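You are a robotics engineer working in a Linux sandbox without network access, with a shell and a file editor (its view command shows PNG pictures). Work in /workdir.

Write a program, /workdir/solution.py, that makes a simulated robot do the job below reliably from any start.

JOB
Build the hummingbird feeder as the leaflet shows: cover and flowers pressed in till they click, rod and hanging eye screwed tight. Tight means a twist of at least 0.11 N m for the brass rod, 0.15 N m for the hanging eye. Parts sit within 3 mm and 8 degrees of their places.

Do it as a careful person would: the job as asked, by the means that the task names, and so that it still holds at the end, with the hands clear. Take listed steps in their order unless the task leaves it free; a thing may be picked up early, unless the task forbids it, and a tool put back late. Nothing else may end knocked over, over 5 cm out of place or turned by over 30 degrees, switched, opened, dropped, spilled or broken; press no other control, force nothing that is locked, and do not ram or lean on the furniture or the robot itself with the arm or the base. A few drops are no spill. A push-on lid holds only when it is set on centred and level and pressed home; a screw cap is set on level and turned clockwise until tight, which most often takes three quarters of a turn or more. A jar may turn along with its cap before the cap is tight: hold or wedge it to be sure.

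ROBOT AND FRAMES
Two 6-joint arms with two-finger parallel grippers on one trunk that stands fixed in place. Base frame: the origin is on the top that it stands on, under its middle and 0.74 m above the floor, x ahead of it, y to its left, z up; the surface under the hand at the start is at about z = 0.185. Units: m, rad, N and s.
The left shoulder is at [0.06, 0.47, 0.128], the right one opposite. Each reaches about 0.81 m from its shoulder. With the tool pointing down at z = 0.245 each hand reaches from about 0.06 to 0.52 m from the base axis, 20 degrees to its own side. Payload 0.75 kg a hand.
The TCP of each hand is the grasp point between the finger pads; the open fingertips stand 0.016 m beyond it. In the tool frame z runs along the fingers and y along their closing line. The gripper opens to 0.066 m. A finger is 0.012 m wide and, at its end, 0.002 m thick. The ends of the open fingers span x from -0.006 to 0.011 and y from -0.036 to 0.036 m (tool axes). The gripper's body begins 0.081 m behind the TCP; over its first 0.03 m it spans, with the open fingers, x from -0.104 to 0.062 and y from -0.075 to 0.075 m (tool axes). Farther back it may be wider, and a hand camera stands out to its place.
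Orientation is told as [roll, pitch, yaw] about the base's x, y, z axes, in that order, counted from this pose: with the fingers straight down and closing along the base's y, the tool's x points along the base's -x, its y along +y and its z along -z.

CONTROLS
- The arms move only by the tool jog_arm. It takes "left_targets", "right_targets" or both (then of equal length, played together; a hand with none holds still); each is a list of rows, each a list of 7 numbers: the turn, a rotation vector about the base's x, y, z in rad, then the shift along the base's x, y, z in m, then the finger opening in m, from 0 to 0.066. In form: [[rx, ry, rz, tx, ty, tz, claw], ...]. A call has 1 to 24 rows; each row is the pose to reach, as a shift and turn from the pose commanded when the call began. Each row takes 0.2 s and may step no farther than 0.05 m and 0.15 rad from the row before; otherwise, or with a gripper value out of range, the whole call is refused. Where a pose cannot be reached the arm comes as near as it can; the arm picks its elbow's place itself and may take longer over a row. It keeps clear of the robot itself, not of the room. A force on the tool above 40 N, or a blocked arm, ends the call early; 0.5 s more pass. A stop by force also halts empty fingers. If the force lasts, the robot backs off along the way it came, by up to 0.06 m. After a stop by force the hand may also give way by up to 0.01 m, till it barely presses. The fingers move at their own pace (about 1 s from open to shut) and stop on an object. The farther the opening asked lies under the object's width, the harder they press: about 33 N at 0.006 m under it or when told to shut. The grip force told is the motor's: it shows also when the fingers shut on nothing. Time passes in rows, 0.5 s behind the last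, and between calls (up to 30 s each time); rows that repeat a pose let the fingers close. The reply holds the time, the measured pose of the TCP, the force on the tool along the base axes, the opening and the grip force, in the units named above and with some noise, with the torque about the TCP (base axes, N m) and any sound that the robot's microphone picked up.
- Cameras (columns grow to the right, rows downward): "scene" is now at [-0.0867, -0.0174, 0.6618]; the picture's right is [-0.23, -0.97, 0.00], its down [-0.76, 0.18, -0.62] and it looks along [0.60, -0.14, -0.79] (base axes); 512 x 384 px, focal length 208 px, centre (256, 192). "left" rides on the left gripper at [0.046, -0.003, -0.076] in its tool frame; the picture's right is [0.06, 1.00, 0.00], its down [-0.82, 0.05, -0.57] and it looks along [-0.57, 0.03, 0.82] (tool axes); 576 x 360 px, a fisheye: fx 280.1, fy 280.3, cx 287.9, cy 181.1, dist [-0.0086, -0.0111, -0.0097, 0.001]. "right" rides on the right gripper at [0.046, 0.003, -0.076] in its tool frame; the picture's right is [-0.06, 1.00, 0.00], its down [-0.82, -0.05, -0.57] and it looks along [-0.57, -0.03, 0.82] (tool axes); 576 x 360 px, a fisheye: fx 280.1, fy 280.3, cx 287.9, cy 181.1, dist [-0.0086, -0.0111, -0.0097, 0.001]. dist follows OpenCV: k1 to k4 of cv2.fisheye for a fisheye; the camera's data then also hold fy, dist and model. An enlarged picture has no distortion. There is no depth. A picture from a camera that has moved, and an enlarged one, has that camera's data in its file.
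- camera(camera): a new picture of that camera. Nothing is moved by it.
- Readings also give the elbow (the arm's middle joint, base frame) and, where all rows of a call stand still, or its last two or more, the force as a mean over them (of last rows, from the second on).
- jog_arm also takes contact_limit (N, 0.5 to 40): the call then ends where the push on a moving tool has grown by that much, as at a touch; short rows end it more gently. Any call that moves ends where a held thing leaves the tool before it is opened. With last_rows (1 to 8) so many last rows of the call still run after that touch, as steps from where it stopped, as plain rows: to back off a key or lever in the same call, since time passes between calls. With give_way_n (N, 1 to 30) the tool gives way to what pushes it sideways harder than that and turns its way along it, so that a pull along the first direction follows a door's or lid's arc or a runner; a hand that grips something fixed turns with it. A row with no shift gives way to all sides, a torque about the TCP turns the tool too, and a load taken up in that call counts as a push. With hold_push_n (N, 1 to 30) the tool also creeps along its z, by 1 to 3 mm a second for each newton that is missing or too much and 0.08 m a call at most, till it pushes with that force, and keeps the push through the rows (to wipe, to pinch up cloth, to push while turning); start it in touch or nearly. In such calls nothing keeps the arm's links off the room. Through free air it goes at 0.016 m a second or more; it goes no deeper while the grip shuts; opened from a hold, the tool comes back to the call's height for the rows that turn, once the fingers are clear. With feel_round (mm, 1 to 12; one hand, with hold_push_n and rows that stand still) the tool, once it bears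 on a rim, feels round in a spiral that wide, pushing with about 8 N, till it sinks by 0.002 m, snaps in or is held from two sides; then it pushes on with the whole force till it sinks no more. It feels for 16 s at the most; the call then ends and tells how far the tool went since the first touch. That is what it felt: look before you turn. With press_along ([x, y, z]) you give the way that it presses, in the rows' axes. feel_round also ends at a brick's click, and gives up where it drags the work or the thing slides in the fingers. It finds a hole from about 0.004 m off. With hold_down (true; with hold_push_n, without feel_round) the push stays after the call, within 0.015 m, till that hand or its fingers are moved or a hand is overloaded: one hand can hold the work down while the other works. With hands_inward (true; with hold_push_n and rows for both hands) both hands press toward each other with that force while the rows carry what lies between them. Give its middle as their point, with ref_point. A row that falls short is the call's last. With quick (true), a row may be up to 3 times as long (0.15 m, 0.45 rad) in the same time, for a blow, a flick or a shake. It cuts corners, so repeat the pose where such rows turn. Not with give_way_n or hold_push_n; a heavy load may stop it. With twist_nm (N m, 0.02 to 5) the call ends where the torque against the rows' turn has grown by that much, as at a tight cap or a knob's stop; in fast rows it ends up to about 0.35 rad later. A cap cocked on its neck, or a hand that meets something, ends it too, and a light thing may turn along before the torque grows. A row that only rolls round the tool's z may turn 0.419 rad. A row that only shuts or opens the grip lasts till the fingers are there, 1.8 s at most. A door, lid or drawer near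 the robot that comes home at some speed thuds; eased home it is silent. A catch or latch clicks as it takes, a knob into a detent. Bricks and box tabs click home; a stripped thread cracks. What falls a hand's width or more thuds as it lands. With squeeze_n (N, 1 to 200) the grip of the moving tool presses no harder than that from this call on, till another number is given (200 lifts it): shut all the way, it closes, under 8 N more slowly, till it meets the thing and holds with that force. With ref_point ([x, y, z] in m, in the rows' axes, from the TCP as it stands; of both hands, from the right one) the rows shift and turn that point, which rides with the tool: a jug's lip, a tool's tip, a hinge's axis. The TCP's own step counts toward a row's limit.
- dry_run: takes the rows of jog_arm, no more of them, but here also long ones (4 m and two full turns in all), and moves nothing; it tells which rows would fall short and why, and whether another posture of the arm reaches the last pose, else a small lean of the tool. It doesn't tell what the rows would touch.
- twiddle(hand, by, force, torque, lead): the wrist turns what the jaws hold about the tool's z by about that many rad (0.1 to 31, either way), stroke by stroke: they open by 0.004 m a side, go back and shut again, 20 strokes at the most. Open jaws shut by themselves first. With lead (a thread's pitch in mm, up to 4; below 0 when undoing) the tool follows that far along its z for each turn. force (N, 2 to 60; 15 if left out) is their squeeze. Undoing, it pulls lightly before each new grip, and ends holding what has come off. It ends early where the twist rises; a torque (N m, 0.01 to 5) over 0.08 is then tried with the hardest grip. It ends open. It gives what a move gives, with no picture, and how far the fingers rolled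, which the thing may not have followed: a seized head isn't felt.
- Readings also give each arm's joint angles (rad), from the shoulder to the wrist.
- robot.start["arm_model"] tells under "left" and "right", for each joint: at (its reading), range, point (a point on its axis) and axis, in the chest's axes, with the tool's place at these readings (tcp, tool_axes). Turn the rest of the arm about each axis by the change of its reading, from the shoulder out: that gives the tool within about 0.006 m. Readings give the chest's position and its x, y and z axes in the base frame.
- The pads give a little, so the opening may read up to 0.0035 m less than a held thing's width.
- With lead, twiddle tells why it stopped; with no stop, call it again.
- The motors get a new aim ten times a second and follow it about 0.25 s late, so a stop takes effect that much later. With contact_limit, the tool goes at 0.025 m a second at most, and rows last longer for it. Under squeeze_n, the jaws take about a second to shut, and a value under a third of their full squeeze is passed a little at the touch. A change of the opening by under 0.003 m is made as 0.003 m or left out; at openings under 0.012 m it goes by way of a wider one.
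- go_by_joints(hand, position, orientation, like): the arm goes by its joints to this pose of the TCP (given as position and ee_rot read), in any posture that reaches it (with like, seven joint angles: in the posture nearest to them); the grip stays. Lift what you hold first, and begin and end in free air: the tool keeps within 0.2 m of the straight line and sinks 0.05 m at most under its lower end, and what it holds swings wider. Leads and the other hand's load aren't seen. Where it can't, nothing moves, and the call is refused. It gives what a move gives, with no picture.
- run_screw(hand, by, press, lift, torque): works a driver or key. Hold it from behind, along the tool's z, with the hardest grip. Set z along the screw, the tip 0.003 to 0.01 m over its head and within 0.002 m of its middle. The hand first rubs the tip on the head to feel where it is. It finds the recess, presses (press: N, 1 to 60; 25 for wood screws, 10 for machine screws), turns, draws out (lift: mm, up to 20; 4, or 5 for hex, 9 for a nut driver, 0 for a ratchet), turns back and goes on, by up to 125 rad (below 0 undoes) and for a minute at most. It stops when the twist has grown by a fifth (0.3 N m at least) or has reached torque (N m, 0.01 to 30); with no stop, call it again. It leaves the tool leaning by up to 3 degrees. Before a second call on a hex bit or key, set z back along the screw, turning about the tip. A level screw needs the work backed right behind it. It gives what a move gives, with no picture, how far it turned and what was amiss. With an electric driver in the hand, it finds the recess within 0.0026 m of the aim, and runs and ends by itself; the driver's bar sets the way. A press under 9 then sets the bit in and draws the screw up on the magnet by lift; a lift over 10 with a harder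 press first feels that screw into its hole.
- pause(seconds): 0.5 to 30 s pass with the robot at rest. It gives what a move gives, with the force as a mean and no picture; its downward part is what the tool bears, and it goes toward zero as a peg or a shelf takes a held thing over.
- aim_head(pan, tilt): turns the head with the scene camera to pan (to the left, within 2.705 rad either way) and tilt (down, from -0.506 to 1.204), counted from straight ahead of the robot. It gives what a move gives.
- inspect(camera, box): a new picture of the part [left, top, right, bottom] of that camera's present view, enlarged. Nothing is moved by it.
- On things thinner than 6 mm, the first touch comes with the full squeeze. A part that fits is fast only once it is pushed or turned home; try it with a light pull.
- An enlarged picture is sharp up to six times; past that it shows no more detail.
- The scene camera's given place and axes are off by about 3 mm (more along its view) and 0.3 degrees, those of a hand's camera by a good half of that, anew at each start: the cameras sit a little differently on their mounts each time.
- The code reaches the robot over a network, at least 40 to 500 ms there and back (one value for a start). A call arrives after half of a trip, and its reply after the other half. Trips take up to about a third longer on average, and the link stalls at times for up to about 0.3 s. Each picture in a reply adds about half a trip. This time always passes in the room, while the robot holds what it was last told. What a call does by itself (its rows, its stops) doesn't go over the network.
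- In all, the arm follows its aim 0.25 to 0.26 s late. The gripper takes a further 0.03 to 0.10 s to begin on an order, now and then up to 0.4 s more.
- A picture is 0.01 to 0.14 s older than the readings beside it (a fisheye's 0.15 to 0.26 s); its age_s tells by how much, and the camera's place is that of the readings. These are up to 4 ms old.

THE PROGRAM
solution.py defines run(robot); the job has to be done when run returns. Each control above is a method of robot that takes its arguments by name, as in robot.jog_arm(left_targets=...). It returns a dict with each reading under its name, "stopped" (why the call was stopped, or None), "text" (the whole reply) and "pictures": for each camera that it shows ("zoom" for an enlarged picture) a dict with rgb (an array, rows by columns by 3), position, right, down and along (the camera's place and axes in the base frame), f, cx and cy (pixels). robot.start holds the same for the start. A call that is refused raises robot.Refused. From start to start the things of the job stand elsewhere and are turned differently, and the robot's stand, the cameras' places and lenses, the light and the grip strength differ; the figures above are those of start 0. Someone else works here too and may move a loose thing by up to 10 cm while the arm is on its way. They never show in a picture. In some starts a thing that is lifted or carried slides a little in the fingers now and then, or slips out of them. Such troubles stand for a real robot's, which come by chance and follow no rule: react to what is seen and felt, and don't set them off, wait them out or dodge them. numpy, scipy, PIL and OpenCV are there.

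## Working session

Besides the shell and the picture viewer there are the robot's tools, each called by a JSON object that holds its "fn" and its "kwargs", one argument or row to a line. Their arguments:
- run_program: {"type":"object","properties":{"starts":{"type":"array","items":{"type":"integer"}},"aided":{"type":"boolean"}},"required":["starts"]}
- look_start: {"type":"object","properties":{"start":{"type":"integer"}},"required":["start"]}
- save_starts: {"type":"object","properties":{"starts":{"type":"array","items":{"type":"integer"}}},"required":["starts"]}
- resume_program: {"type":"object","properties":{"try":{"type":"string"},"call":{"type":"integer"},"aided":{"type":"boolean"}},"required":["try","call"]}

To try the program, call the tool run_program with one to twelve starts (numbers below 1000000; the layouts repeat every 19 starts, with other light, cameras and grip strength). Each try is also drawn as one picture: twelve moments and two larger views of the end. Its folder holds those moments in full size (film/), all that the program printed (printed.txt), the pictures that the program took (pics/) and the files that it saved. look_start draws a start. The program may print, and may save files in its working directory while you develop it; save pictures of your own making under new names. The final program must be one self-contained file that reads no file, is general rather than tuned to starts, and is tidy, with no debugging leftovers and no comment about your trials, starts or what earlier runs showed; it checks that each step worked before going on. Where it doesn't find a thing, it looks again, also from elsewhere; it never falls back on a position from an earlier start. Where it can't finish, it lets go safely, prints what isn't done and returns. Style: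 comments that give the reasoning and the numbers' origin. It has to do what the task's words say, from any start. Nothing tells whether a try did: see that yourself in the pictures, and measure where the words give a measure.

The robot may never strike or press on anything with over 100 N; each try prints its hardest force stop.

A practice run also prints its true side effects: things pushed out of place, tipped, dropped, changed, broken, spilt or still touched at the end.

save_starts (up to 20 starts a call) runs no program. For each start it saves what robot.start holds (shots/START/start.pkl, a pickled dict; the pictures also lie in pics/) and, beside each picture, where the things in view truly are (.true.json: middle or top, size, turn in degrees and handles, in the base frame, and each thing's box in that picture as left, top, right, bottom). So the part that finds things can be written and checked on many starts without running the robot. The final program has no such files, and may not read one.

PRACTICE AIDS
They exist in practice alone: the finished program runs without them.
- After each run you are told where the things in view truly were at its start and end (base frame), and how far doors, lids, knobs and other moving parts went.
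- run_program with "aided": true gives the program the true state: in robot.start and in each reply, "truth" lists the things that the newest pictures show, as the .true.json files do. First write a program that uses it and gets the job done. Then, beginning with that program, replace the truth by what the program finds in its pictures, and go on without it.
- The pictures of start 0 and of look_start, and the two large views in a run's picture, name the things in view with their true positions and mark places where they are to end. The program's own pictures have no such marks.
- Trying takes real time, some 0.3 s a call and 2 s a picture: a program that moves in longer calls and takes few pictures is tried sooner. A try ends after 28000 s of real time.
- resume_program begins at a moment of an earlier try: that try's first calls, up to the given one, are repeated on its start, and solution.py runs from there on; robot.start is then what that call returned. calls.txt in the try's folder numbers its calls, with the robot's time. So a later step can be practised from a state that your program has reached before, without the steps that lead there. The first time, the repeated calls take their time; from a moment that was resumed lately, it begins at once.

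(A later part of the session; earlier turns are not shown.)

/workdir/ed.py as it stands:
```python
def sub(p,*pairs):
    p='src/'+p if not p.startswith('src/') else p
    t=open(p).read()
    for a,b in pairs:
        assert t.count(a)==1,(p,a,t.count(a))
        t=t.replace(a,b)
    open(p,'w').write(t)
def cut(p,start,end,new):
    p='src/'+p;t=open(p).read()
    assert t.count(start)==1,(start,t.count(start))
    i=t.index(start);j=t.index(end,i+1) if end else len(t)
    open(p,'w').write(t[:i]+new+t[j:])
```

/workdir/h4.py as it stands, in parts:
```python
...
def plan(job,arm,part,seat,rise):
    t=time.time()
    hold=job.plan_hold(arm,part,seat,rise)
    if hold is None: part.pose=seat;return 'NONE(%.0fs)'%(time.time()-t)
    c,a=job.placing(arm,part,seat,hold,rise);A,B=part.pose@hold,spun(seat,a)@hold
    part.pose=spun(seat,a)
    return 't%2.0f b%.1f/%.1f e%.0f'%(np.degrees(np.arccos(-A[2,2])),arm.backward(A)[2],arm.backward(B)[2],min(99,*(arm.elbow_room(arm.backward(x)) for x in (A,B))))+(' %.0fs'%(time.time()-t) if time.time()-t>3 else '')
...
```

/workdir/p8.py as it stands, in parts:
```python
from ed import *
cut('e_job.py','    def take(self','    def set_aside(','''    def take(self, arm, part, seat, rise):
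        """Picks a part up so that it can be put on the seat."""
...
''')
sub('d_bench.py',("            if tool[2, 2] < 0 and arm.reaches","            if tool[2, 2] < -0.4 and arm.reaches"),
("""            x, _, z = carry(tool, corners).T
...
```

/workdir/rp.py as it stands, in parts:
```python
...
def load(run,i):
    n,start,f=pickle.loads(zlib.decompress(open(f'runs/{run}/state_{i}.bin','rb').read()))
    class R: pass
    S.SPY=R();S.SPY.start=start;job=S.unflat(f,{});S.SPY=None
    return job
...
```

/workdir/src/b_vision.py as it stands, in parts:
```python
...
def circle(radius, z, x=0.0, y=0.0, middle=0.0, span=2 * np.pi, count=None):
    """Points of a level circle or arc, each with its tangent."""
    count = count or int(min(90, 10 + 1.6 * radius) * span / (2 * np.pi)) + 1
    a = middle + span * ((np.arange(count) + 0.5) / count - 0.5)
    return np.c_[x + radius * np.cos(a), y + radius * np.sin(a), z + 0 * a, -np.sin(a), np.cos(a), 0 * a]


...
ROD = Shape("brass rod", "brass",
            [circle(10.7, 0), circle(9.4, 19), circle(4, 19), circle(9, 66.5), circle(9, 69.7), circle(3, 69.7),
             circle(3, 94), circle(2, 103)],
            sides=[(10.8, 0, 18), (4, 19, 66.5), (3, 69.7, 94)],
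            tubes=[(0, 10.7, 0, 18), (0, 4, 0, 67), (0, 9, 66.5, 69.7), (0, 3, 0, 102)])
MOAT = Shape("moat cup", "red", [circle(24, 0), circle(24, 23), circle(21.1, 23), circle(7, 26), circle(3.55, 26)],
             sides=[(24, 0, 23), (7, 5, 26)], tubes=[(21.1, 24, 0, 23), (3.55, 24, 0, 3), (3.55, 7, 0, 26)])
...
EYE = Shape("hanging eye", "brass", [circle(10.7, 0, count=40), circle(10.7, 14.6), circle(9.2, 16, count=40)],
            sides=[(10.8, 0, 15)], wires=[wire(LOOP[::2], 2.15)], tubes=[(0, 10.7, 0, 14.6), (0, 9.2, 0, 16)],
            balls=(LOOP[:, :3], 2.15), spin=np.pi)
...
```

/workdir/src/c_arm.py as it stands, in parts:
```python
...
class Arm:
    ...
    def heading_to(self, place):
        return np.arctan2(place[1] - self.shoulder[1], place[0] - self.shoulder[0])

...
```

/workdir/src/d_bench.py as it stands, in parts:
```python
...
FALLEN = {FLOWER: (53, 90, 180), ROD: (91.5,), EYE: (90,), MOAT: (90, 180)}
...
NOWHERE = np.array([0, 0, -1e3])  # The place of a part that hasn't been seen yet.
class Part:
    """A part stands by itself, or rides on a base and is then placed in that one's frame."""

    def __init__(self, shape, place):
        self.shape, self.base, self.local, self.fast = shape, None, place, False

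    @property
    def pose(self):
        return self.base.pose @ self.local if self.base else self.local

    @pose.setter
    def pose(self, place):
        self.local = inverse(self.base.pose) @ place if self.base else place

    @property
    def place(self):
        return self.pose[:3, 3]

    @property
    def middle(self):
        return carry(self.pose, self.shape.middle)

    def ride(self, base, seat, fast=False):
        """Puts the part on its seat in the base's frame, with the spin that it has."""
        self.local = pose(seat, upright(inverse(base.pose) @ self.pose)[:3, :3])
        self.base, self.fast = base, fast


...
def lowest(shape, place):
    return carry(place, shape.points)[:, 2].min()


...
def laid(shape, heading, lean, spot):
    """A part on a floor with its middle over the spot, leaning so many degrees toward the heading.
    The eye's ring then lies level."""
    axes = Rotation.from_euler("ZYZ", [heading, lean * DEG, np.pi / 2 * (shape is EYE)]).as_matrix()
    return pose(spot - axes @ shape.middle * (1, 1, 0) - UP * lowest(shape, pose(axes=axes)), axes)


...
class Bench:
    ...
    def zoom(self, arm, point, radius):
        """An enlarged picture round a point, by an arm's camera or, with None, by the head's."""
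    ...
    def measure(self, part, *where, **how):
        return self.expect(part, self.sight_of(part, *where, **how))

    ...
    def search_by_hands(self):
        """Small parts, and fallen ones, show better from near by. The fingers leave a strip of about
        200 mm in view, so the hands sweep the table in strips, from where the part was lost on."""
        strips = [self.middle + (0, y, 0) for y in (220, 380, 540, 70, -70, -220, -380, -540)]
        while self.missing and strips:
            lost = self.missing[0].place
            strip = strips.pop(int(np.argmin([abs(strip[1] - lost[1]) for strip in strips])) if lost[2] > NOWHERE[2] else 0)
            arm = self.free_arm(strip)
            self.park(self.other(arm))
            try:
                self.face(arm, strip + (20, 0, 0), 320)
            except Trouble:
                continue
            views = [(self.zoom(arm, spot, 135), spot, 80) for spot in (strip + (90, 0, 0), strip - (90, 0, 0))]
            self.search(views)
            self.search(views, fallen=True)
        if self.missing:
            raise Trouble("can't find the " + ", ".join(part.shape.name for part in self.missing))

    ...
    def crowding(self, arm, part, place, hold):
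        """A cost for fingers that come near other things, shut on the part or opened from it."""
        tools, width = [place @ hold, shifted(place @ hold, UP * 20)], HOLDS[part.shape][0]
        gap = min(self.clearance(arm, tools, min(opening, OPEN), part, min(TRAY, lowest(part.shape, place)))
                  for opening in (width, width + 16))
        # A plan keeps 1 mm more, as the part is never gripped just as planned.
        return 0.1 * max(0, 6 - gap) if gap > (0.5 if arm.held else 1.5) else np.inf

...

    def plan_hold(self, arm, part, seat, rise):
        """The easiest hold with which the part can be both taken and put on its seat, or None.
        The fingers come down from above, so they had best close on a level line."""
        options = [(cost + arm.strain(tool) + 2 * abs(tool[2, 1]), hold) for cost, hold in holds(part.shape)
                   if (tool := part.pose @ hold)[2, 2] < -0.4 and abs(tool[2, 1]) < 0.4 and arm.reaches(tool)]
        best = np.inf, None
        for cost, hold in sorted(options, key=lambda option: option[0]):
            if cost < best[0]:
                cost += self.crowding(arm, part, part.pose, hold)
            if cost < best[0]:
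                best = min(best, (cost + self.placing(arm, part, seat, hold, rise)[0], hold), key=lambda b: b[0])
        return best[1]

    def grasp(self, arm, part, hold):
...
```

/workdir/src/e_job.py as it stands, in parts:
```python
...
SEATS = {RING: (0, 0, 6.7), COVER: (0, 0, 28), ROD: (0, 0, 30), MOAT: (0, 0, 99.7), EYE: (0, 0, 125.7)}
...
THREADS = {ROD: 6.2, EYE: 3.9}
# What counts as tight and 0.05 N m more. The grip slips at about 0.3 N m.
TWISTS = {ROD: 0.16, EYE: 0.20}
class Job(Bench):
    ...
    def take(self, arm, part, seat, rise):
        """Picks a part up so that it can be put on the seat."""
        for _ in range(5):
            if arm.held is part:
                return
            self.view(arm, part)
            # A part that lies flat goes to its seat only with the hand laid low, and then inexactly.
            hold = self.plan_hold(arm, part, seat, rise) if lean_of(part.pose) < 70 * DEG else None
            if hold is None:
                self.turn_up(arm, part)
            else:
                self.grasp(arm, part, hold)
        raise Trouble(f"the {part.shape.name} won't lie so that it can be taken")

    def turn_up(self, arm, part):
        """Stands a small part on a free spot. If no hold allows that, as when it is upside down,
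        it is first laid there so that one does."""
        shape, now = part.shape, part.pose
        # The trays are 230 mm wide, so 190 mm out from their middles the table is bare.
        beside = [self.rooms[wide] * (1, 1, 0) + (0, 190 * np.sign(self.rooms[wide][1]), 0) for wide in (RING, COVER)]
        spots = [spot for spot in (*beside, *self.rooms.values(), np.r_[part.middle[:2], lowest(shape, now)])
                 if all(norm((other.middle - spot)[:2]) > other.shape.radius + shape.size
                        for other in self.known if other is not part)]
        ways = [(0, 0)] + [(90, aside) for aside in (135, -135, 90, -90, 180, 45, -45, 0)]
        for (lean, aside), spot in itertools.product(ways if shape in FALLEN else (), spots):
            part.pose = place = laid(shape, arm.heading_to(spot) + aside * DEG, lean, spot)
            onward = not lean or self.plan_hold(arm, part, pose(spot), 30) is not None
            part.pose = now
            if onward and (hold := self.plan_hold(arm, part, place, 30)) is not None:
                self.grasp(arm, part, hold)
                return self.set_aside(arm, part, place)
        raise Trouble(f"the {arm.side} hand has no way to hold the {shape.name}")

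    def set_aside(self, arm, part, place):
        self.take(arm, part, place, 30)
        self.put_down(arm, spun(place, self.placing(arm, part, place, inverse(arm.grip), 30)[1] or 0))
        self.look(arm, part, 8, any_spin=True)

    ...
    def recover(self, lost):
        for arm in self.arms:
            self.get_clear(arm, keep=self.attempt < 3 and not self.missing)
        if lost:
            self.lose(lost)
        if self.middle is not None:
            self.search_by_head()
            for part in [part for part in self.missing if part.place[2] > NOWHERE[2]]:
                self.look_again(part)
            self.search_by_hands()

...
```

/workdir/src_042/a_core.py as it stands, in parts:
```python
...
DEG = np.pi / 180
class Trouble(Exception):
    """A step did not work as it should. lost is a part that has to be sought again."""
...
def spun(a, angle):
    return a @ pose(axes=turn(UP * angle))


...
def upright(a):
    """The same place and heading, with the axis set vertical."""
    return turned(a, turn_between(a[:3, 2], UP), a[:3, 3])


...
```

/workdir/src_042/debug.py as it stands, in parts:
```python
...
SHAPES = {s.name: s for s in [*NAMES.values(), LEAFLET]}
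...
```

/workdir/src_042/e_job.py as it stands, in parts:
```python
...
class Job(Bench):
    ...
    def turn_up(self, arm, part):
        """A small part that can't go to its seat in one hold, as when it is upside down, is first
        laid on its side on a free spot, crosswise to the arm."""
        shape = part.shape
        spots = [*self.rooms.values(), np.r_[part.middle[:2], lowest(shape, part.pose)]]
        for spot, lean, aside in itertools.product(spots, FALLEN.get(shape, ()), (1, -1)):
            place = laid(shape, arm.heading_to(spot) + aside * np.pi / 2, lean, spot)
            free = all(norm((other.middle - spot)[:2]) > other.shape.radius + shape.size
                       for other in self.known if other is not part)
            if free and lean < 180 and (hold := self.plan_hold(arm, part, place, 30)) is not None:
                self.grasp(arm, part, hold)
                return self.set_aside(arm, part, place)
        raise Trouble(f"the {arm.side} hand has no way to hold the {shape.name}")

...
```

```bash
cd /workdir && cat src/debug.py src/full.py src/drop.py src/dropA.py ed.py ev.py rp.py; cat > j9.py <<'E'
from rp import *
from multiprocessing import Pool
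def one(case):
    name,spot,hd=case;shape=SHAPES[name];spot=np.array(spot,float)
    job=load('043_start5',6);L,R=job.arms;arm=R
    job.cover.pose=spun(pose((427,-268,31)),-30*DEG)
    for sh in (ROD,MOAT)[:{MOAT:1,EYE:2}.get(shape,0)]: job.part(sh).ride(job.cover,SEATS[sh],True)
    part=job.part(shape);out=''
    for sp in (0,0.1):
        part.pose=spun(laid(shape,arm.heading_to(spot)+hd*DEG,90,spot),sp)
        out+='X' if job.plan_hold(arm,part,pose(spot),30) is not None else '.'
    return '%d:%s'%(hd,out)
if __name__=='__main__':
  with Pool(2) as P:
    for name in ('moat cup','brass rod','hanging eye'):
      for spot in ((427,-458,0),(480,-30,0)):
        print(name,spot,' '.join(P.map(one,[(name,spot,hd) for hd in range(0,360,15)])),flush=True)
E
timeout 550 python3 j9.py
```

```text
import pickle, os, sys, time, base64
np.set_printoptions(linewidth=200, suppress=True, precision=1)
NAMES = {'nectar basin': BASIN, 'perch ring': RING, 'ant moat cup': MOAT, 'feeder cover': COVER, 'flower port': FLOWER, 'brass rod': ROD, 'hanging eye': EYE}
HALF = {'nectar basin': 32.5, 'perch ring': 15, 'ant moat cup': 13, 'feeder cover': 15, 'flower port': 11.5, 'brass rod': 51.5, 'hanging eye': 24}
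SHAPES = {s.name: s for s in [*NAMES.values(), LEAFLET]}
Shape.__reduce__ = lambda self: (shape_named, (self.name,))
def shape_named(name): return SHAPES[name]


class Spy:
    def __init__(self, robot):
        self.r, self.start, self.Refused, self.n, self.truth, self.log = robot, robot.start, robot.Refused, 0, [], []
    def __getattr__(self, name):
        def call(**k):
            self.n += 1
            r = getattr(self.r, name)(**k)
            if 'truth' in r: self.truth = r['truth']
            self.log.append((self.n, name, k, {a: b for a, b in r.items() if a not in ('pictures',)}))
            extra = [l for l in r['text'].split('\n') if not l.startswith(('t:', 'left_', 'right_', 'chest', 'head pan', 'left joints', 'right joints', 'taken'))]
            extra = [l for l in extra if not l.startswith('stop')]
            if (extra and not r['pictures']) or r['stopped']: print(f'   [{self.n}] {name}', (r['stopped'] or '')[:80], extra or '')
            return r
        return call
    def tell(self, *names):
        for t in self.truth:
            if t['name'] in NAMES and (not names or NAMES[t['name']] in names):
                print('   true', t['name'], (np.array(t['centre']) * 1000 - [0, 0, HALF[t['name']]]), 'yaw', t.get('yaw'), 'tilt', t.get('tilt'))


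SPY = None
def draw(sight, others=(), tag=''):
    pic = sight.picture; im = pic.rgb[..., ::-1].copy()
    p, u, n = pic.outline(sight.shape, sight.local, screens_in(pic, others)); ok = pic.holds(u); u, n = u[ok], n[ok]
    if len(u):
        for a, b in zip(u, pic.edge_offsets(u, n, 2)): cv2.circle(im, tuple((a * 16).astype(int)), 18, (0, 255, 0) if abs(b) < 1 else (255, 0, 0), -1, cv2.LINE_AA, 4)
    im = np.ascontiguousarray(im[::-1, ::-1] if pic.arm else im)
    cv2.putText(im, f'{SPY.n} {sight.match:.2f} {sight.shown:.2f}', (5, 25), 0, 0.8, (255, 255, 255), 2)
    cv2.imwrite(f'fit_{SPY.n:03d}_{sight.shape.name.split()[-1]}{tag}.jpg', im)

_locate = locate
def locate(shape, picture, guesses, reach, doubt, *a, **k):
    s = _locate(shape, picture, guesses, reach, doubt, *a, **k); guess = guesses[0]
    if SPY and sys._getframe(1).f_code.co_name != 'scan':
        draw(s, a[0] if a else ()); sh, v = difference(guess, s.pose)
        print(f' [{SPY.n}] {sys._getframe(1).f_code.co_name} {shape.name} by {picture.arm.side if picture.arm else "head"} m{s.match:.2f} s{s.shown:.2f} at', s.pose[:3, 3], 'moved', sh, np.degrees(v))
        SPY.log.append((SPY.n, 'sight', shape.name, dict(jpg=cv2.imencode('.png', picture.rgb)[1], focal=picture.focal, centre=picture.centre, given=picture.given, camera=picture.pose, guess=guess, guesses=guesses, members=[(m.name, l) for m, l in getattr(shape, 'members', [])], pose=s.pose, reach=reach, doubt=doubt, side=picture.arm and picture.arm.side, screens=[(b.faces, m) for b, m in picture.screens], others=[(o.name, p) for o, p in (a[0] if a else ())], match=s.match)))
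    return s


def flat(o, seen):
    """State without classes, for a later resume."""
    if isinstance(o, Shape): return ('shape', o.name)
    if isinstance(o, Spy): return ('robot',)
    if isinstance(o, (Part, Arm, Bench)):
        if id(o) in seen: return ('ref', id(o))
        seen.add(id(o))
        return ('obj', id(o), type(o).__name__, {k: flat(v, seen) for k, v in vars(o).items()})
    if isinstance(o, (list, tuple)): return ('list', [flat(v, seen) for v in o])
    if isinstance(o, dict) and any(isinstance(k, (Part, Shape)) for k in o): return ('dict', [(flat(k, seen), flat(v, seen)) for k, v in o.items()])
    return ('raw', o)
def unflat(f, made):
    if f[0] == 'shape': return SHAPES[f[1]]
    if f[0] == 'robot': return SPY
    if f[0] == 'ref': return made[f[1]]
    if f[0] == 'obj':
        o = made[f[1]] = object.__new__(globals()[f[2]])
        if f[2] == 'Part': o.base = None
        for k, v in f[3].items(): setattr(o, k, unflat(v, made))
        if f[2] == 'Arm' and hasattr(o, 'sag'): o.command, o.bias = o.command + o.sag, np.zeros(6); del o.sag
        return o
    if f[0] == 'list': return [unflat(v, made) for v in f[1]]
    if f[0] == 'dict': return {unflat(k, made): unflat(v, made) for k, v in f[1]}
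    return f[1]
def small(start):
    return {'pictures': {k: {a: (np.zeros(np.shape(b), np.uint8) if a == 'rgb' else b) for a, b in v.items()} for k, v in start['pictures'].items()}}
def checkpoint(job, tag):
    import zlib
    head = job.head; job.head = small({'pictures': {'s': head}})['pictures']['s']
    open(f'state_{tag}.bin', 'wb').write(zlib.compress(pickle.dumps((SPY.n, small(SPY.start), flat(job, set())))))
    job.head = head
    print(f'== {tag} at call {SPY.n}')
def restore(robot):
    import zlib
    global SPY
    SPY = Spy(robot)
    if not STATE: return None
    SPY.n, SPY.start, f = pickle.loads(zlib.decompress(base64.b64decode(STATE)))
    return unflat(f, {})
def run(robot):
    try:
        test(restore(robot))
    except KeyboardInterrupt as e:
        print(e)
    finally:
        pickle.dump(SPY.log, open('log.pkl', 'wb'))
def tr(shape):
    for t in SPY.truth:
        if NAMES.get(t['name']) is shape: return ' '.join('%.0f' % v for v in np.array(t['centre']) * 1000 - [0, 0, HALF[t['name']]]) + ' y%s t%s' % (t.get('yaw'), t.get('tilt'))
def state(a, tag='', *shapes):
    print('  ', SPY.n, tag, a.tool[:3, 3], np.degrees(a.tool[:2, 2]), 'F', a.force.round(), 'Tz', round(a.torque[2], 2), 'roll %.3f' % a.joints[5], 'w', round(a.width, 1), *('| %s' % tr(s) for s in shapes))

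_steps = Job.steps
def steps(self):
    def wrap(i, name, step):
        def go():
            print('##', i, name, 'call', SPY.n, 't', max(a.reply['t'] for a in self.arms))
            try: step()
            except (Trouble, SPY.Refused): raise
            except Exception:
                import traceback; print(traceback.format_exc()); raise
            self.done += 1; checkpoint(self, str(i)); self.done -= 1
        return name, go
    return [wrap(i, *s) for i, s in enumerate(_steps(self))]
Job.steps = steps
def traced(cls, name):
    f = getattr(cls, name)
    def g(self, *a, **k):
        r = f(self, *a, **k)
        arm = self if cls is Arm else next(x for x in a if isinstance(x, Arm))
        sh = [arm.held.shape] if arm.held and arm.held.shape is not FLOWER else [ROD, EYE] if name == 'roll' else []
        if name != 'roll' or k: state(arm, name + ('' if r is None else '=%s' % str(r)[:12]) + ' ' + arm.side[0] + ' tilt%.0f' % np.degrees(np.arccos(-arm.tool[2, 2])), *sh, *([] if name == 'grasp' else [COVER if tr(COVER) and name == 'roll' else BASIN]))
        return r
    setattr(cls, name, g)
for c, n in ((Job, 'grasp'), (Job, 'bring'), (Job, 'insert'), (Arm, 'press'), (Arm, 'roll'), (Arm, 'twist'), (Arm, 'aim'), (Job, 'caught')): traced(c, n)
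def test(job):
    job = job or Job(SPY)
    job.attempt = 0
    job.work()
    job.finish()

_recover = Job.recover
def recover(self, lost):
    if STOP_AT_TROUBLE: raise KeyboardInterrupt('stop at trouble')
    print('!! recover', lost and lost.shape.name, 'call', SPY.n)
    try: _recover(self, lost)
    except (Trouble, SPY.Refused): raise
    except Exception:
        import traceback; print(traceback.format_exc()); raise
Job.recover = recover

# practice only: let go of parts in mid-carry, to test the recovery
DROPPED = set()
_travel = Bench.travel
def travel(self, arm, goal, speed=170.0):
    part = arm.held
    key = part and (part.shape.name + ('+' if any(o.base is part for o in self.parts) else ''), self.done if part.shape is FLOWER else 0)
    if not part or key in DROPPED or key[0] not in DROPS or sys._getframe(1).f_code.co_name == 'get_clear':
        return _travel(self, arm, goal, speed)
    DROPPED.add(key)
    share = DROPS[key[0]]
    share = share[(self.done - 4) % 3] if isinstance(share, tuple) else share
    def follow(route, touching=False):
        del arm.follow
        arm.follow(route[:max(1, int(share * len(route)))])
        arm.opening = min(arm.width + 14, OPEN); arm.send([arm.command], 4); arm.shut()
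        print('!! DROP', key, 'from', (arm.tool @ arm.grip)[:3, 3], 'call', SPY.n); SPY.tell(part.shape)
        raise Trouble('the held thing left the tool (test)')
    arm.follow = follow
    _travel(self, arm, goal, speed)
Bench.travel = travel
_search = Bench.search
def search(self, views, fallen=False):
    before = list(self.missing); t = time.process_time()
    _search(self, views, fallen)
    if before: print(' search', SPY.n, 'fallen' * fallen, [(p.shape.name, p.place.round(), round(lean_of(p.pose) / DEG)) for p in before if p not in self.missing], '%.0fs' % (time.process_time() - t))
Bench.search = search
DROPS = {'flower': (0.1, 0.5, 0.9), 'brass rod': 0.1, 'moat cup': 0.2, 'hanging eye': 0.2, 'cover+': 0.5}
def sub(p,*pairs):
    p='src/'+p if not p.startswith('src/') else p
    t=open(p).read()
    for a,b in pairs:
        assert t.count(a)==1,(p,a,t.count(a))
        t=t.replace(a,b)
    open(p,'w').write(t)
def cut(p,start,end,new):
    p='src/'+p;t=open(p).read()
    assert t.count(start)==1,(start,t.count(start))
    i=t.index(start);j=t.index(end,i+1) if end else len(t)
    open(p,'w').write(t[:i]+new+t[j:])
import sys,glob,re
for d in sorted(sum([glob.glob(f'runs/{a}*') for a in sys.argv[1:]],[]),key=lambda s:(s[:8],int(s.split('start')[1]))):
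    L=open(d+'/printed.txt').read().split('\n');step='';cnt={};ev=[];low=[]
    for l in L:
        if l.startswith('## '): step=l.split()[1]
        m=re.match(r'\s+\d+ (bring|caught=False)',l)
        if m: cnt[step,m[1]]=cnt.get((step,m[1]),0)+1
        if l.startswith(('Trying','Not done','Traceback','The ')) or ('stopped' in l and 'torque grew' not in l and not l.startswith('Trying')): ev.append(f'   <{step}> '+l.strip()[:170])
    print(d,' '.join(f'{k[0]}:{k[1]}x{v}' for k,v in cnt.items() if v>1 or k[1]!='bring'));print('\n'.join(ev))
"""replay helpers: job from a checkpoint, pictures from a run"""
from dev import *
import json,zlib,solution as S
def load(run,i):
    n,start,f=pickle.loads(zlib.decompress(open(f'runs/{run}/state_{i}.bin','rb').read()))
    class R: pass
    S.SPY=R();S.SPY.start=start;job=S.unflat(f,{});S.SPY=None
    return job
def calls(run):
    return {e[0]:e for e in pickle.load(open(f'runs/{run}/log.pkl','rb')) if e[1]!='sight'}
def picture(job,run,f,side):
    d=json.load(open(f[:-4]+'.json'));d['rgb']=cv2.imread(f)[...,::-1].copy()
    arm=job.arms[side=='right'] if side!='scene' else None;p=Picture(d,arm,[])
    if arm: p.screens=[(b,arm.mount) for b in gripper_blocks(66,1.5)[:2]]
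    return p
moat cup (427, -458, 0) 0:XX 15:XX 30:XX 45:XX 60:XX 75:.. 90:XX 105:.. 120:XX 135:X. 150:.. 165:XX 180:.. 195:.X 210:.. 225:.. 240:.. 255:.. 270:.. 285:.. 300:.. 315:.. 330:XX 345:XX
moat cup (480, -30, 0) 0:.. 15:.. 30:.. 45:.. 60:.. 75:.. 90:.. 105:.. 120:XX 135:XX 150:XX 165:XX 180:XX 195:XX 210:XX 225:XX 240:XX 255:XX 270:XX 285:.. 300:.. 315:.. 330:.. 345:..
brass rod (427, -458, 0) 0:X. 15:X. 30:.. 45:.. 60:.. 75:X. 90:X. 105:X. 120:.. 135:.. 150:.. 165:X. 180:.. 195:X. 210:.. 225:.. 240:.. 255:.. 270:.. 285:.. 300:.. 315:.. 330:.. 345:X.
brass rod (480, -30, 0) 0:.. 15:.. 30:.. 45:.. 60:.. 75:.. 90:.. 105:.X 120:XX 135:XX 150:XX 165:XX 180:.. 195:XX 210:XX 225:XX 240:XX 255:.X 270:.. 285:.. 300:.. 315:.. 330:.. 345:..
hanging eye (427, -458, 0) 0:.. 15:.. 30:.. 45:.. 60:.. 75:.. 90:.. 105:.. 120:.. 135:.. 150:.. 165:.. 180:.. 195:.. 210:.. 225:.. 240:.. 255:.. 270:.. 285:.. 300:.. 315:.. 330:.. 345:..
hanging eye (480, -30, 0) 0:.. 15:.. 30:.. 45:.. 60:.. 75:.. 90:.. 105:.. 120:.X 135:XX 150:XX 165:XX 180:.. 195:.. 210:XX 225:.X 240:.. 255:.. 270:.. 285:.. 300:.. 315:.. 330:.. 345:..
```

```bash
cd /workdir && python3 - <<'E'
from ed import *
cut('e_job.py',"        for (lean, aside), spot in itertools.product(ways","        raise Trouble(f\"the {arm.side} hand has no way",
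'''        for (lean, aside), spot in itertools.product(ways if shape in FALLEN else (), spots):
            place = laid(shape, arm.heading_to(spot) + aside * DEG, lean, spot)
            # It must do for a part that has rolled by half the step between two holds, too.
            onward = not lean or all(self.plan_hold(arm, part, spun(place, roll), pose(spot), 30) is not None
                                     for roll in (0, 7.5 * DEG))
            if onward and (hold := self.plan_hold(arm, part, part.pose, place, 30)) is not None:
                self.grasp(arm, part, hold)
                return self.set_aside(arm, part, place)
''')
sub('e_job.py',("shape, now = part.shape, part.pose\n","shape = part.shape\n"),("lowest(shape, now)","lowest(shape, part.pose)"),
 ("hold = self.plan_hold(arm, part, seat, rise) if lean_of","hold = self.plan_hold(arm, part, part.pose, seat, rise) if lean_of"))
sub('d_bench.py',("def plan_hold(self, arm, part, seat, rise):","def plan_hold(self, arm, part, place, seat, rise):"),
 ("with which the part can be both taken and put on its seat, or None.","with which the part can be taken from the place and put on the seat, or None."),
 ("if (tool := part.pose @ hold)[2, 2]","if (tool := place @ hold)[2, 2]"),
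 ("cost += self.crowding(arm, part, part.pose, hold)","cost += self.crowding(arm, part, place, hold)"))
E
sed -i 's/job.plan_hold(arm,part,seat,rise)/job.plan_hold(arm,part,part.pose,seat,rise)/' h4.py
python3 build.py debug full && (timeout 500 python3 j8.py; timeout 70 python3 h4.py)
```

```text
built
brass rod 91.5 (600, -330, 5) 0:g6/90,put90@0,g45/45,put0@359,g0/0(6s) 45:g15/105,put90@0,g45/45,put0@359,g0/0(7s) 90:FAIL(7s) 135:g13/83,put90@0,g38/53,put0@305,g8/8(8s) 180:g17/75,put90@222,g45/45,put0@359,g0/0 225:g39/53,put0@305,g8/8 270:g39/53,put0@305,g8/8 315:g17/75,put90@222,g45/45,put0@359,g0/0
brass rod 91.5 (480, -450, 0) 0:g39/53,put0@305,g8/8 45:g32/60,put0@305,g8/8 90:g25/68,put90@222,g45/45,put0@359,g0/0 135:g25/68,put90@222,g45/45,put0@359,g0/0 180:g32/60,put0@305,g8/8 225:g25/68,put90@222,g45/45,put0@359,g0/0 270:g25/68,put90@222,g45/45,put0@359,g0/0 315:g26/68,put90@222,g38/53,put0@305,g8/8
hanging eye 90 (590, -330, 5) 0:g9/83,put90@224,g38/53,put0@305,g8/8 45:g18/75,put90@224,g38/53,put0@305,g8/8 90:g30/60,put0@305,g8/8 135:g16/75,put90@224,g38/53,put0@305,g8/8 180:g31/60,put0@305,g8/8 225:g38/53,put0@305,g8/8 270:g38/53,put0@305,g8/8 315:g16/75,put90@224,g38/53,put0@305,g8/8
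hanging eye 90 (480, -420, 0) 0:g38/53,put0@305,g8/8 45:g30/60,put0@305,g8/8 90:g9/83,put90@224,g38/53,put0@305,g8/8 135:g24/68,put90@224,g38/53,put0@305,g8/8 180:g30/60,put0@305,g8/8 225:g23/68,put90@224,g38/53,put0@305,g8/8 270:g23/68,put90@224,g38/53,put0@305,g8/8 315:g38/53,put0@305,g8/8
moat cup 90 (590, -250, 5) 0:g9/98,put90@136,g46/45,put0@359,g0/0 45:g9/90,put90@136,g47/45,put0@359,g0/0 90:g46/45,put0@359,g0/0 135:g45/45,put0@359,g0/0 180:g23/68,put90@136,g45/45,put0@359,g0/0 225:g46/45,put0@359,g0/0 270:g45/45,put0@359,g0/0 315:g6/90,put90@136,g45/45,put0@359,g0/0
moat cup 180 (590, -250, 5) 0:g45/135,put90@91,g47/45,put0@359,g0/0(14s)
flower 53 (610, 300, 5) 0:g8/60 45:g7/53 90:g31/23 135:g31/23 180:g23/30 225:g38/15 270:g31/23 315:g8/60
flower 53 (470, 230, 5) 0:g23/30 45:g31/23 90:g38/15 135:g31/23 180:g33/23 225:g31/23 270:g31/23 315:g31/23
flower 90 (610, 300, 5) 0:g9/98,put90@136,g39/53,put0@6,g15/15 45:g16/105,put90@136,g45/45,put0@6,g15/15 90:g38/53,put0@6,g15/15 135:g38/53,put0@6,g15/15 180:g38/53,put0@6,g15/15 225:g38/53,put0@6,g15/15 270:g38/53,put0@6,g15/15 315:g9/98,put90@136,g39/53,put0@6,g15/15
flower 90 (470, 230, 5) 0:g16/75,put90@136,g45/45,put0@6,g15/15 45:g30/60,put0@6,g15/15 90:g38/53,put0@6,g15/15 135:g30/60,put0@6,g15/15 180:g30/60,put0@6,g15/15 225:g30/60,put0@6,g15/15 270:g30/60,put0@6,g15/15 315:g31/60,put0@6,g15/15
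flower 180 (610, 300, 5) 0:g38/142,put90@136,g45/45,put0@6,g15/15(5s)
flower 180 (470, 230, 5) 0:g38/142,put90@136,g45/45,put0@6,g15/15(7s)
0 B|MOVE basin r t 0 b0.7/0.9 e45|ring t 0 b1.8/1.1 e78|cover t30 b1.7/0.9 e61|MOVE cover l t30 b0.9/1.7 e77|519 t30 b0.8/1.5 e99|447 t23 b0.9/1.8 e99|521 t15 b0.8/1.3 e99|MOVE cover l t30 b1.7/0.9 e77|MOVE cover r t 0 b0.9/1.6 e45|tnan b0.8/1.6 e99|t 8 b0.9/1.6 e99|t 0 b0.9/1.4 e99
1 B|MOVE basin l t15 b0.8/1.3 e65|ring t 0 b1.7/0.8 e75|cover t 0 b1.6/0.9 e48|552 t 8 b0.8/0.9 e60|479 t 8 b0.9/1.4 e87|553 t 7 b1.6/0.9 e37|MOVE cover r t23 b0.8/1.8 e62|t 7 b0.8/1.5 e99|t15 b0.8/1.5 e99|t 0 b0.8/1.2 e99
2 B|MOVE basin l t15 b0.9/1.1 e43|ring t 0 b1.7/0.9 e99|cover t 8 b1.7/0.9 e39|578 t15 b0.9/0.9 e41|505 t 8 b0.8/1.2 e54|579 t15 b1.0/0.9 e36|MOVE cover r t23 b0.8/1.8 e99|t 8 b0.8/1.5 e99|t15 b0.8/1.5 e99|t 0 b0.7/1.2 e99
3 B|MOVE basin l t37 b0.7/1.4 e60|ring t 0 b1.8/0.9 e99|cover t15 b1.6/0.9 e30|610 t23 b0.9/0.8 e34|540 t15 b0.8/1.2 e59|615 t23 b1.6/0.8 e33|MOVE cover r t15 b0.9/1.8 e93|tnan b0.8/1.5 e99|t 7 b0.8/1.5 e99|t 0 b0.9/1.3 e99
4 -|ring t 0 b2.2/1.3 e99|cover tnan b2.3/1.2 e99|498 t 0 b2.0/1.1 e99|426 t 0 b2.2/1.5 e99|501 t 0 b2.4/1.1 e99|MOVE cover r t 0 b1.1/2.1 e99|t 0 b2.1/2.1 e99|t 0 b1.9/1.9 e99|t 0 b2.3/1.9 e99
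5 B|MOVE basin r t23 b0.8/1.1 e58|ring t 0 b1.7/0.9 e76|cover t 7 b1.6/0.7 e51|599 t15 b0.8/0.7 e55|528 t 8 b0.8/1.1 e80|604 t15 b1.6/0.7 e42|MOVE cover r t15 b0.9/1.8 e52|t 8 b0.9/1.6 e99|t15 b0.9/1.6 e99|t 0 b0.9/1.3 e99
6 B|MOVE basin r t30 b0.8/1.2 e68|ring t 0 b1.7/0.9 e70|cover t 8 b1.6/0.8 e55|585 t15 b0.9/0.8 e63|514 t 8 b0.9/1.2 e88|590 t15 b1.3/0.8 e50|MOVE cover r t15 b0.9/1.8 e45|t 8 b0.9/1.6 e99|t15 b0.9/1.6 e99|t 0 b0.8/1.3 e99
7 B|MOVE basin l t15 b0.8/1.2 e99|ring t 0 b1.7/0.8 e38|cover t 0 b1.5/0.8 e78|566 t15 b0.9/1.0 e93|492 t 8 b0.8/1.3 e99|565 t 8 b1.2/0.8 e66|MOVE cover r t30 b0.9/1.9 e41|t 7 b0.7/1.5 e99|t23 b0.9/1.6 e99|t 0 b0.7/1.1 e99
8 B|MOVE basin r t23 b0.9/1.2 e78|ring t 0 b1.7/0.9 e93|cover t15 b1.7/0.9 e42|618 t23 b1.0/0.8 e43|541 t 8 b0.8/1.0 e61|610 t22 b1.6/0.8 e43|MOVE cover r t 8 b0.8/1.7 e56|t 8 b0.9/1.6 e99|t15 b0.9/1.6 e99|t 0 b0.8/1.3 e99
9 B|MOVE basin l t38 b0.8/1.5 e69|ring t 0 b1.8/0.8 e99|cover t 8 b1.6/0.9 e35|579 t15 b0.9/0.9 e42|508 t 8 b0.9/1.2 e61|583 t15 b1.3/0.9 e32|MOVE cover r t15 b0.8/1.8 e79|tnan b0.7/1.5 e99|t 7 b0.7/1.5 e99|t 0 b0.9/1.3 e99
10 -|ring t 0 b1.8/0.9 e99|cover t23 b1.9/0.8 e99|MOVE cover l t23 b0.9/1.9 e99|438 t 8 b0.7/1.5 e99|367 t 8 b0.9/1.8 e99|443 t 7 b0.8/1.5 e99|MOVE cover l t23 b1.9/0.9 e99|MOVE cover r t23 b0.8/1.8 e99|t 7 b0.9/1.6 e99|t15 b0.9/1.6 e99|t 0 b0.9/1.2 e99
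11 B|MOVE basin r t22 b0.7/1.4 e99|ring t 0 b1.8/1.1 e99|cover t23 b1.7/0.7 e16|MOVE cover l t30 b0.9/1.9 e24|478 t23 b0.9/1.6 e99|402 t15 b0.9/1.8 e99|473 t 0 b0.8/1.2 e99|MOVE cover l t30 b1.9/0.9 e24|MOVE cover r t 0 b1.0/1.7 e97|t 0 b0.8/1.6 e99|t 0 b0.7/1.5 e99|t 0 b0.9/1.4 e99
12 B|MOVE basin l t23 b0.9/1.2 e94|ring t 0 b1.7/0.8 e53|cover t 8 b1.6/0.9 e76|583 t15 b0.8/0.9 e83|512 t 8 b0.8/1.2 e99|587 t15 b1.5/0.8 e71|MOVE cover r t15 b0.8/1.8 e30|t 7 b0.9/1.6 e99|t15 b0.9/1.6 e99|t 0 b0.9/1.3 e99
13 B|MOVE basin r t15 b0.8/1.0 e23|ring t 0 b1.7/1.0 e37|cover t15 b1.7/0.8 e94|625 t23 b1.0/0.8 e99|548 t 8 b0.8/1.0 e99|616 t23 b1.6/0.8 e50|MOVE cover r t15 b0.9/1.7 e26|t 8 b0.8/1.6 e90|t15 b0.9/1.6 e74|t 0 b0.7/1.2 e99
14 B|MOVE basin r t23 b0.7/1.1 e99|ring t 0 b1.7/0.9 e99|cover t15 b1.8/0.9 e25|614 t23 b1.1/0.9 e27|537 t 8 b0.9/1.0 e36|606 t23 b1.6/0.9 e26|MOVE cover r t15 b1.0/1.8 e99|t 8 b0.8/1.6 e99|t15 b0.9/1.6 e99|t 0 b0.7/1.3 e99
15 B|MOVE basin r t22 b0.8/1.3 e86|ring t 0 b1.7/0.9 e93|cover t23 b1.7/0.9 e45|MOVE cover l t23 b0.9/1.7 e54|487 t23 b0.9/1.6 e99|410 t15 b0.9/1.8 e99|MOVE cover l t23 b1.7/0.9 e54|MOVE cover r t 7 b0.9/1.7 e62|t 8 b0.9/1.7 e99|t 8 b0.8/1.5 e99|t 0 b0.8/1.4 e99
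18 B|MOVE basin l t15 b0.9/1.2 e99|ring t 0 b1.7/0.8 e39|cover t 0 b1.6/0.9 e85|557 t 8 b0.8/0.9 e99|485 t 0 b0.8/1.2 e99|559 t 8 b1.3/0.9 e73|MOVE cover r t23 b0.8/1.8 e27|t 8 b0.8/1.5 e99|t15 b0.8/1.5 e99|t 0 b0.8/1.2 e99/workdir/h4.py:32: RuntimeWarning: invalid value encountered in arccos
  return 't%2.0f b%.1f/%.1f e%.0f'%(np.degrees(np.arccos(-A[2,2])),arm.backward(A)[2],arm.backward(B)[2],min(99,*(arm.elbow_room(arm.backward(x)) for x in (A,B))))+(' %.0fs'%(time.time()-t) if time.time()-t>3 else '')
```

```bash
cd /workdir && awk 'length>120{print FILENAME":"FNR": "length": "$0}' src/[a-e]_*.py; python3 -m pyflakes --version; python3 -m pycodestyle --version; ls runs | tail -30
```

```text
src/c_arm.py:82: 123:         balls = self.shoulder + np.vstack([np.outer(lengths, above), self.links[0] * to_elbow + np.outer(lengths, onward)])
src/d_bench.py:9: 121: HOLDS = {BASIN: (16, 39), RING: (6, 16), COVER: (34, 16.5), FLOWER: (27, 13), ROD: (22, 12), MOAT: (48, 9), EYE: (22, 7)}
src/d_bench.py:120: 130:         self.pole = np.vstack([circle(55, 40)[::4, :3]] + [circle(30, 0)[::5, :3] + top * z / top[2] for z in range(50, 400, 25)])
src/d_bench.py:264: 124:             strip = strips.pop(int(np.argmin([abs(strip[1] - lost[1]) for strip in strips])) if lost[2] > NOWHERE[2] else 0)
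src/e_job.py:379: 124:             self.cover.pose = upright(self.measure(self.cover, self.zoom(arm, part.place, 60), 12, (8, 3, 0.01), True).pose)
026_start19
027_start19
028_start19
029_start19
030_start19
031_start19
032_start19
033_start19
034_start1
034_start4
034_start9
035_start1
036_start1
037_start1
038_start0
038_start1
038_start2
038_start3
040_start0
040_start11
040_start2
040_start3
040_start4
040_start9
041_start28
042_start28
042_start3
042_start5
042_start6
043_start5
python3.13: No module named pyflakes
python3.13: No module named pycodestyle
```

```bash
cd /workdir && python3 - <<'E'
from ed import *
sub('c_arm.py',("""        balls = self.shoulder + np.vstack([np.outer(lengths, above), self.links[0] * to_elbow + np.outer(lengths, onward)])
""","""        elbow = self.shoulder + self.links[0] * to_elbow
        balls = np.vstack([self.shoulder + np.outer(lengths, above), elbow + np.outer(lengths, onward)])
"""))
sub('d_bench.py',("ROD: (22, 12), MOAT: (48, 9), EYE: (22, 7)}","ROD: (22, 12), MOAT: (48, 9),\n         EYE: (22, 7)}"),
("""        self.pole = np.vstack([circle(55, 40)[::4, :3]] + [circle(30, 0)[::5, :3] + top * z / top[2] for z in range(50, 400, 25)])
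""","""        self.pole = np.vstack([circle(55, 40)[::4, :3]]
                              + [circle(30, 0)[::5, :3] + top * z / top[2] for z in range(50, 400, 25)])
"""),
("""            lost = self.missing[0].place
            strip = strips.pop(int(np.argmin([abs(strip[1] - lost[1]) for strip in strips])) if lost[2] > NOWHERE[2] else 0)
""","""            if self.missing[0].seen:
                strips.sort(key=lambda strip: abs(strip[1] - self.missing[0].place[1]))
            strip = strips.pop(0)
"""),
("""    def ride(self, base, seat""","""    @property
    def seen(self):
        return self.place[2] > NOWHERE[2]

    def ride(self, base, seat"""))
sub('e_job.py',("""            self.cover.pose = upright(self.measure(self.cover, self.zoom(arm, part.place, 60), 12, (8, 3, 0.01), True).pose)
""","""            picture = self.zoom(arm, part.place, 60)
            self.cover.pose = upright(self.measure(self.cover, picture, 12, (8, 3, 0.01), any_spin=True).pose)
"""),
("if part.place[2] > NOWHERE[2]]","if part.seen]"),
("# What counts as tight and 0.05 N m more. The grip slips at about 0.3 N m.",
 "# What the task calls tight, and 0.05 N m more for the wrist's friction. The pads slip at about 0.27 N m."))
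E
python3 build.py debug full
```

```text
built
```

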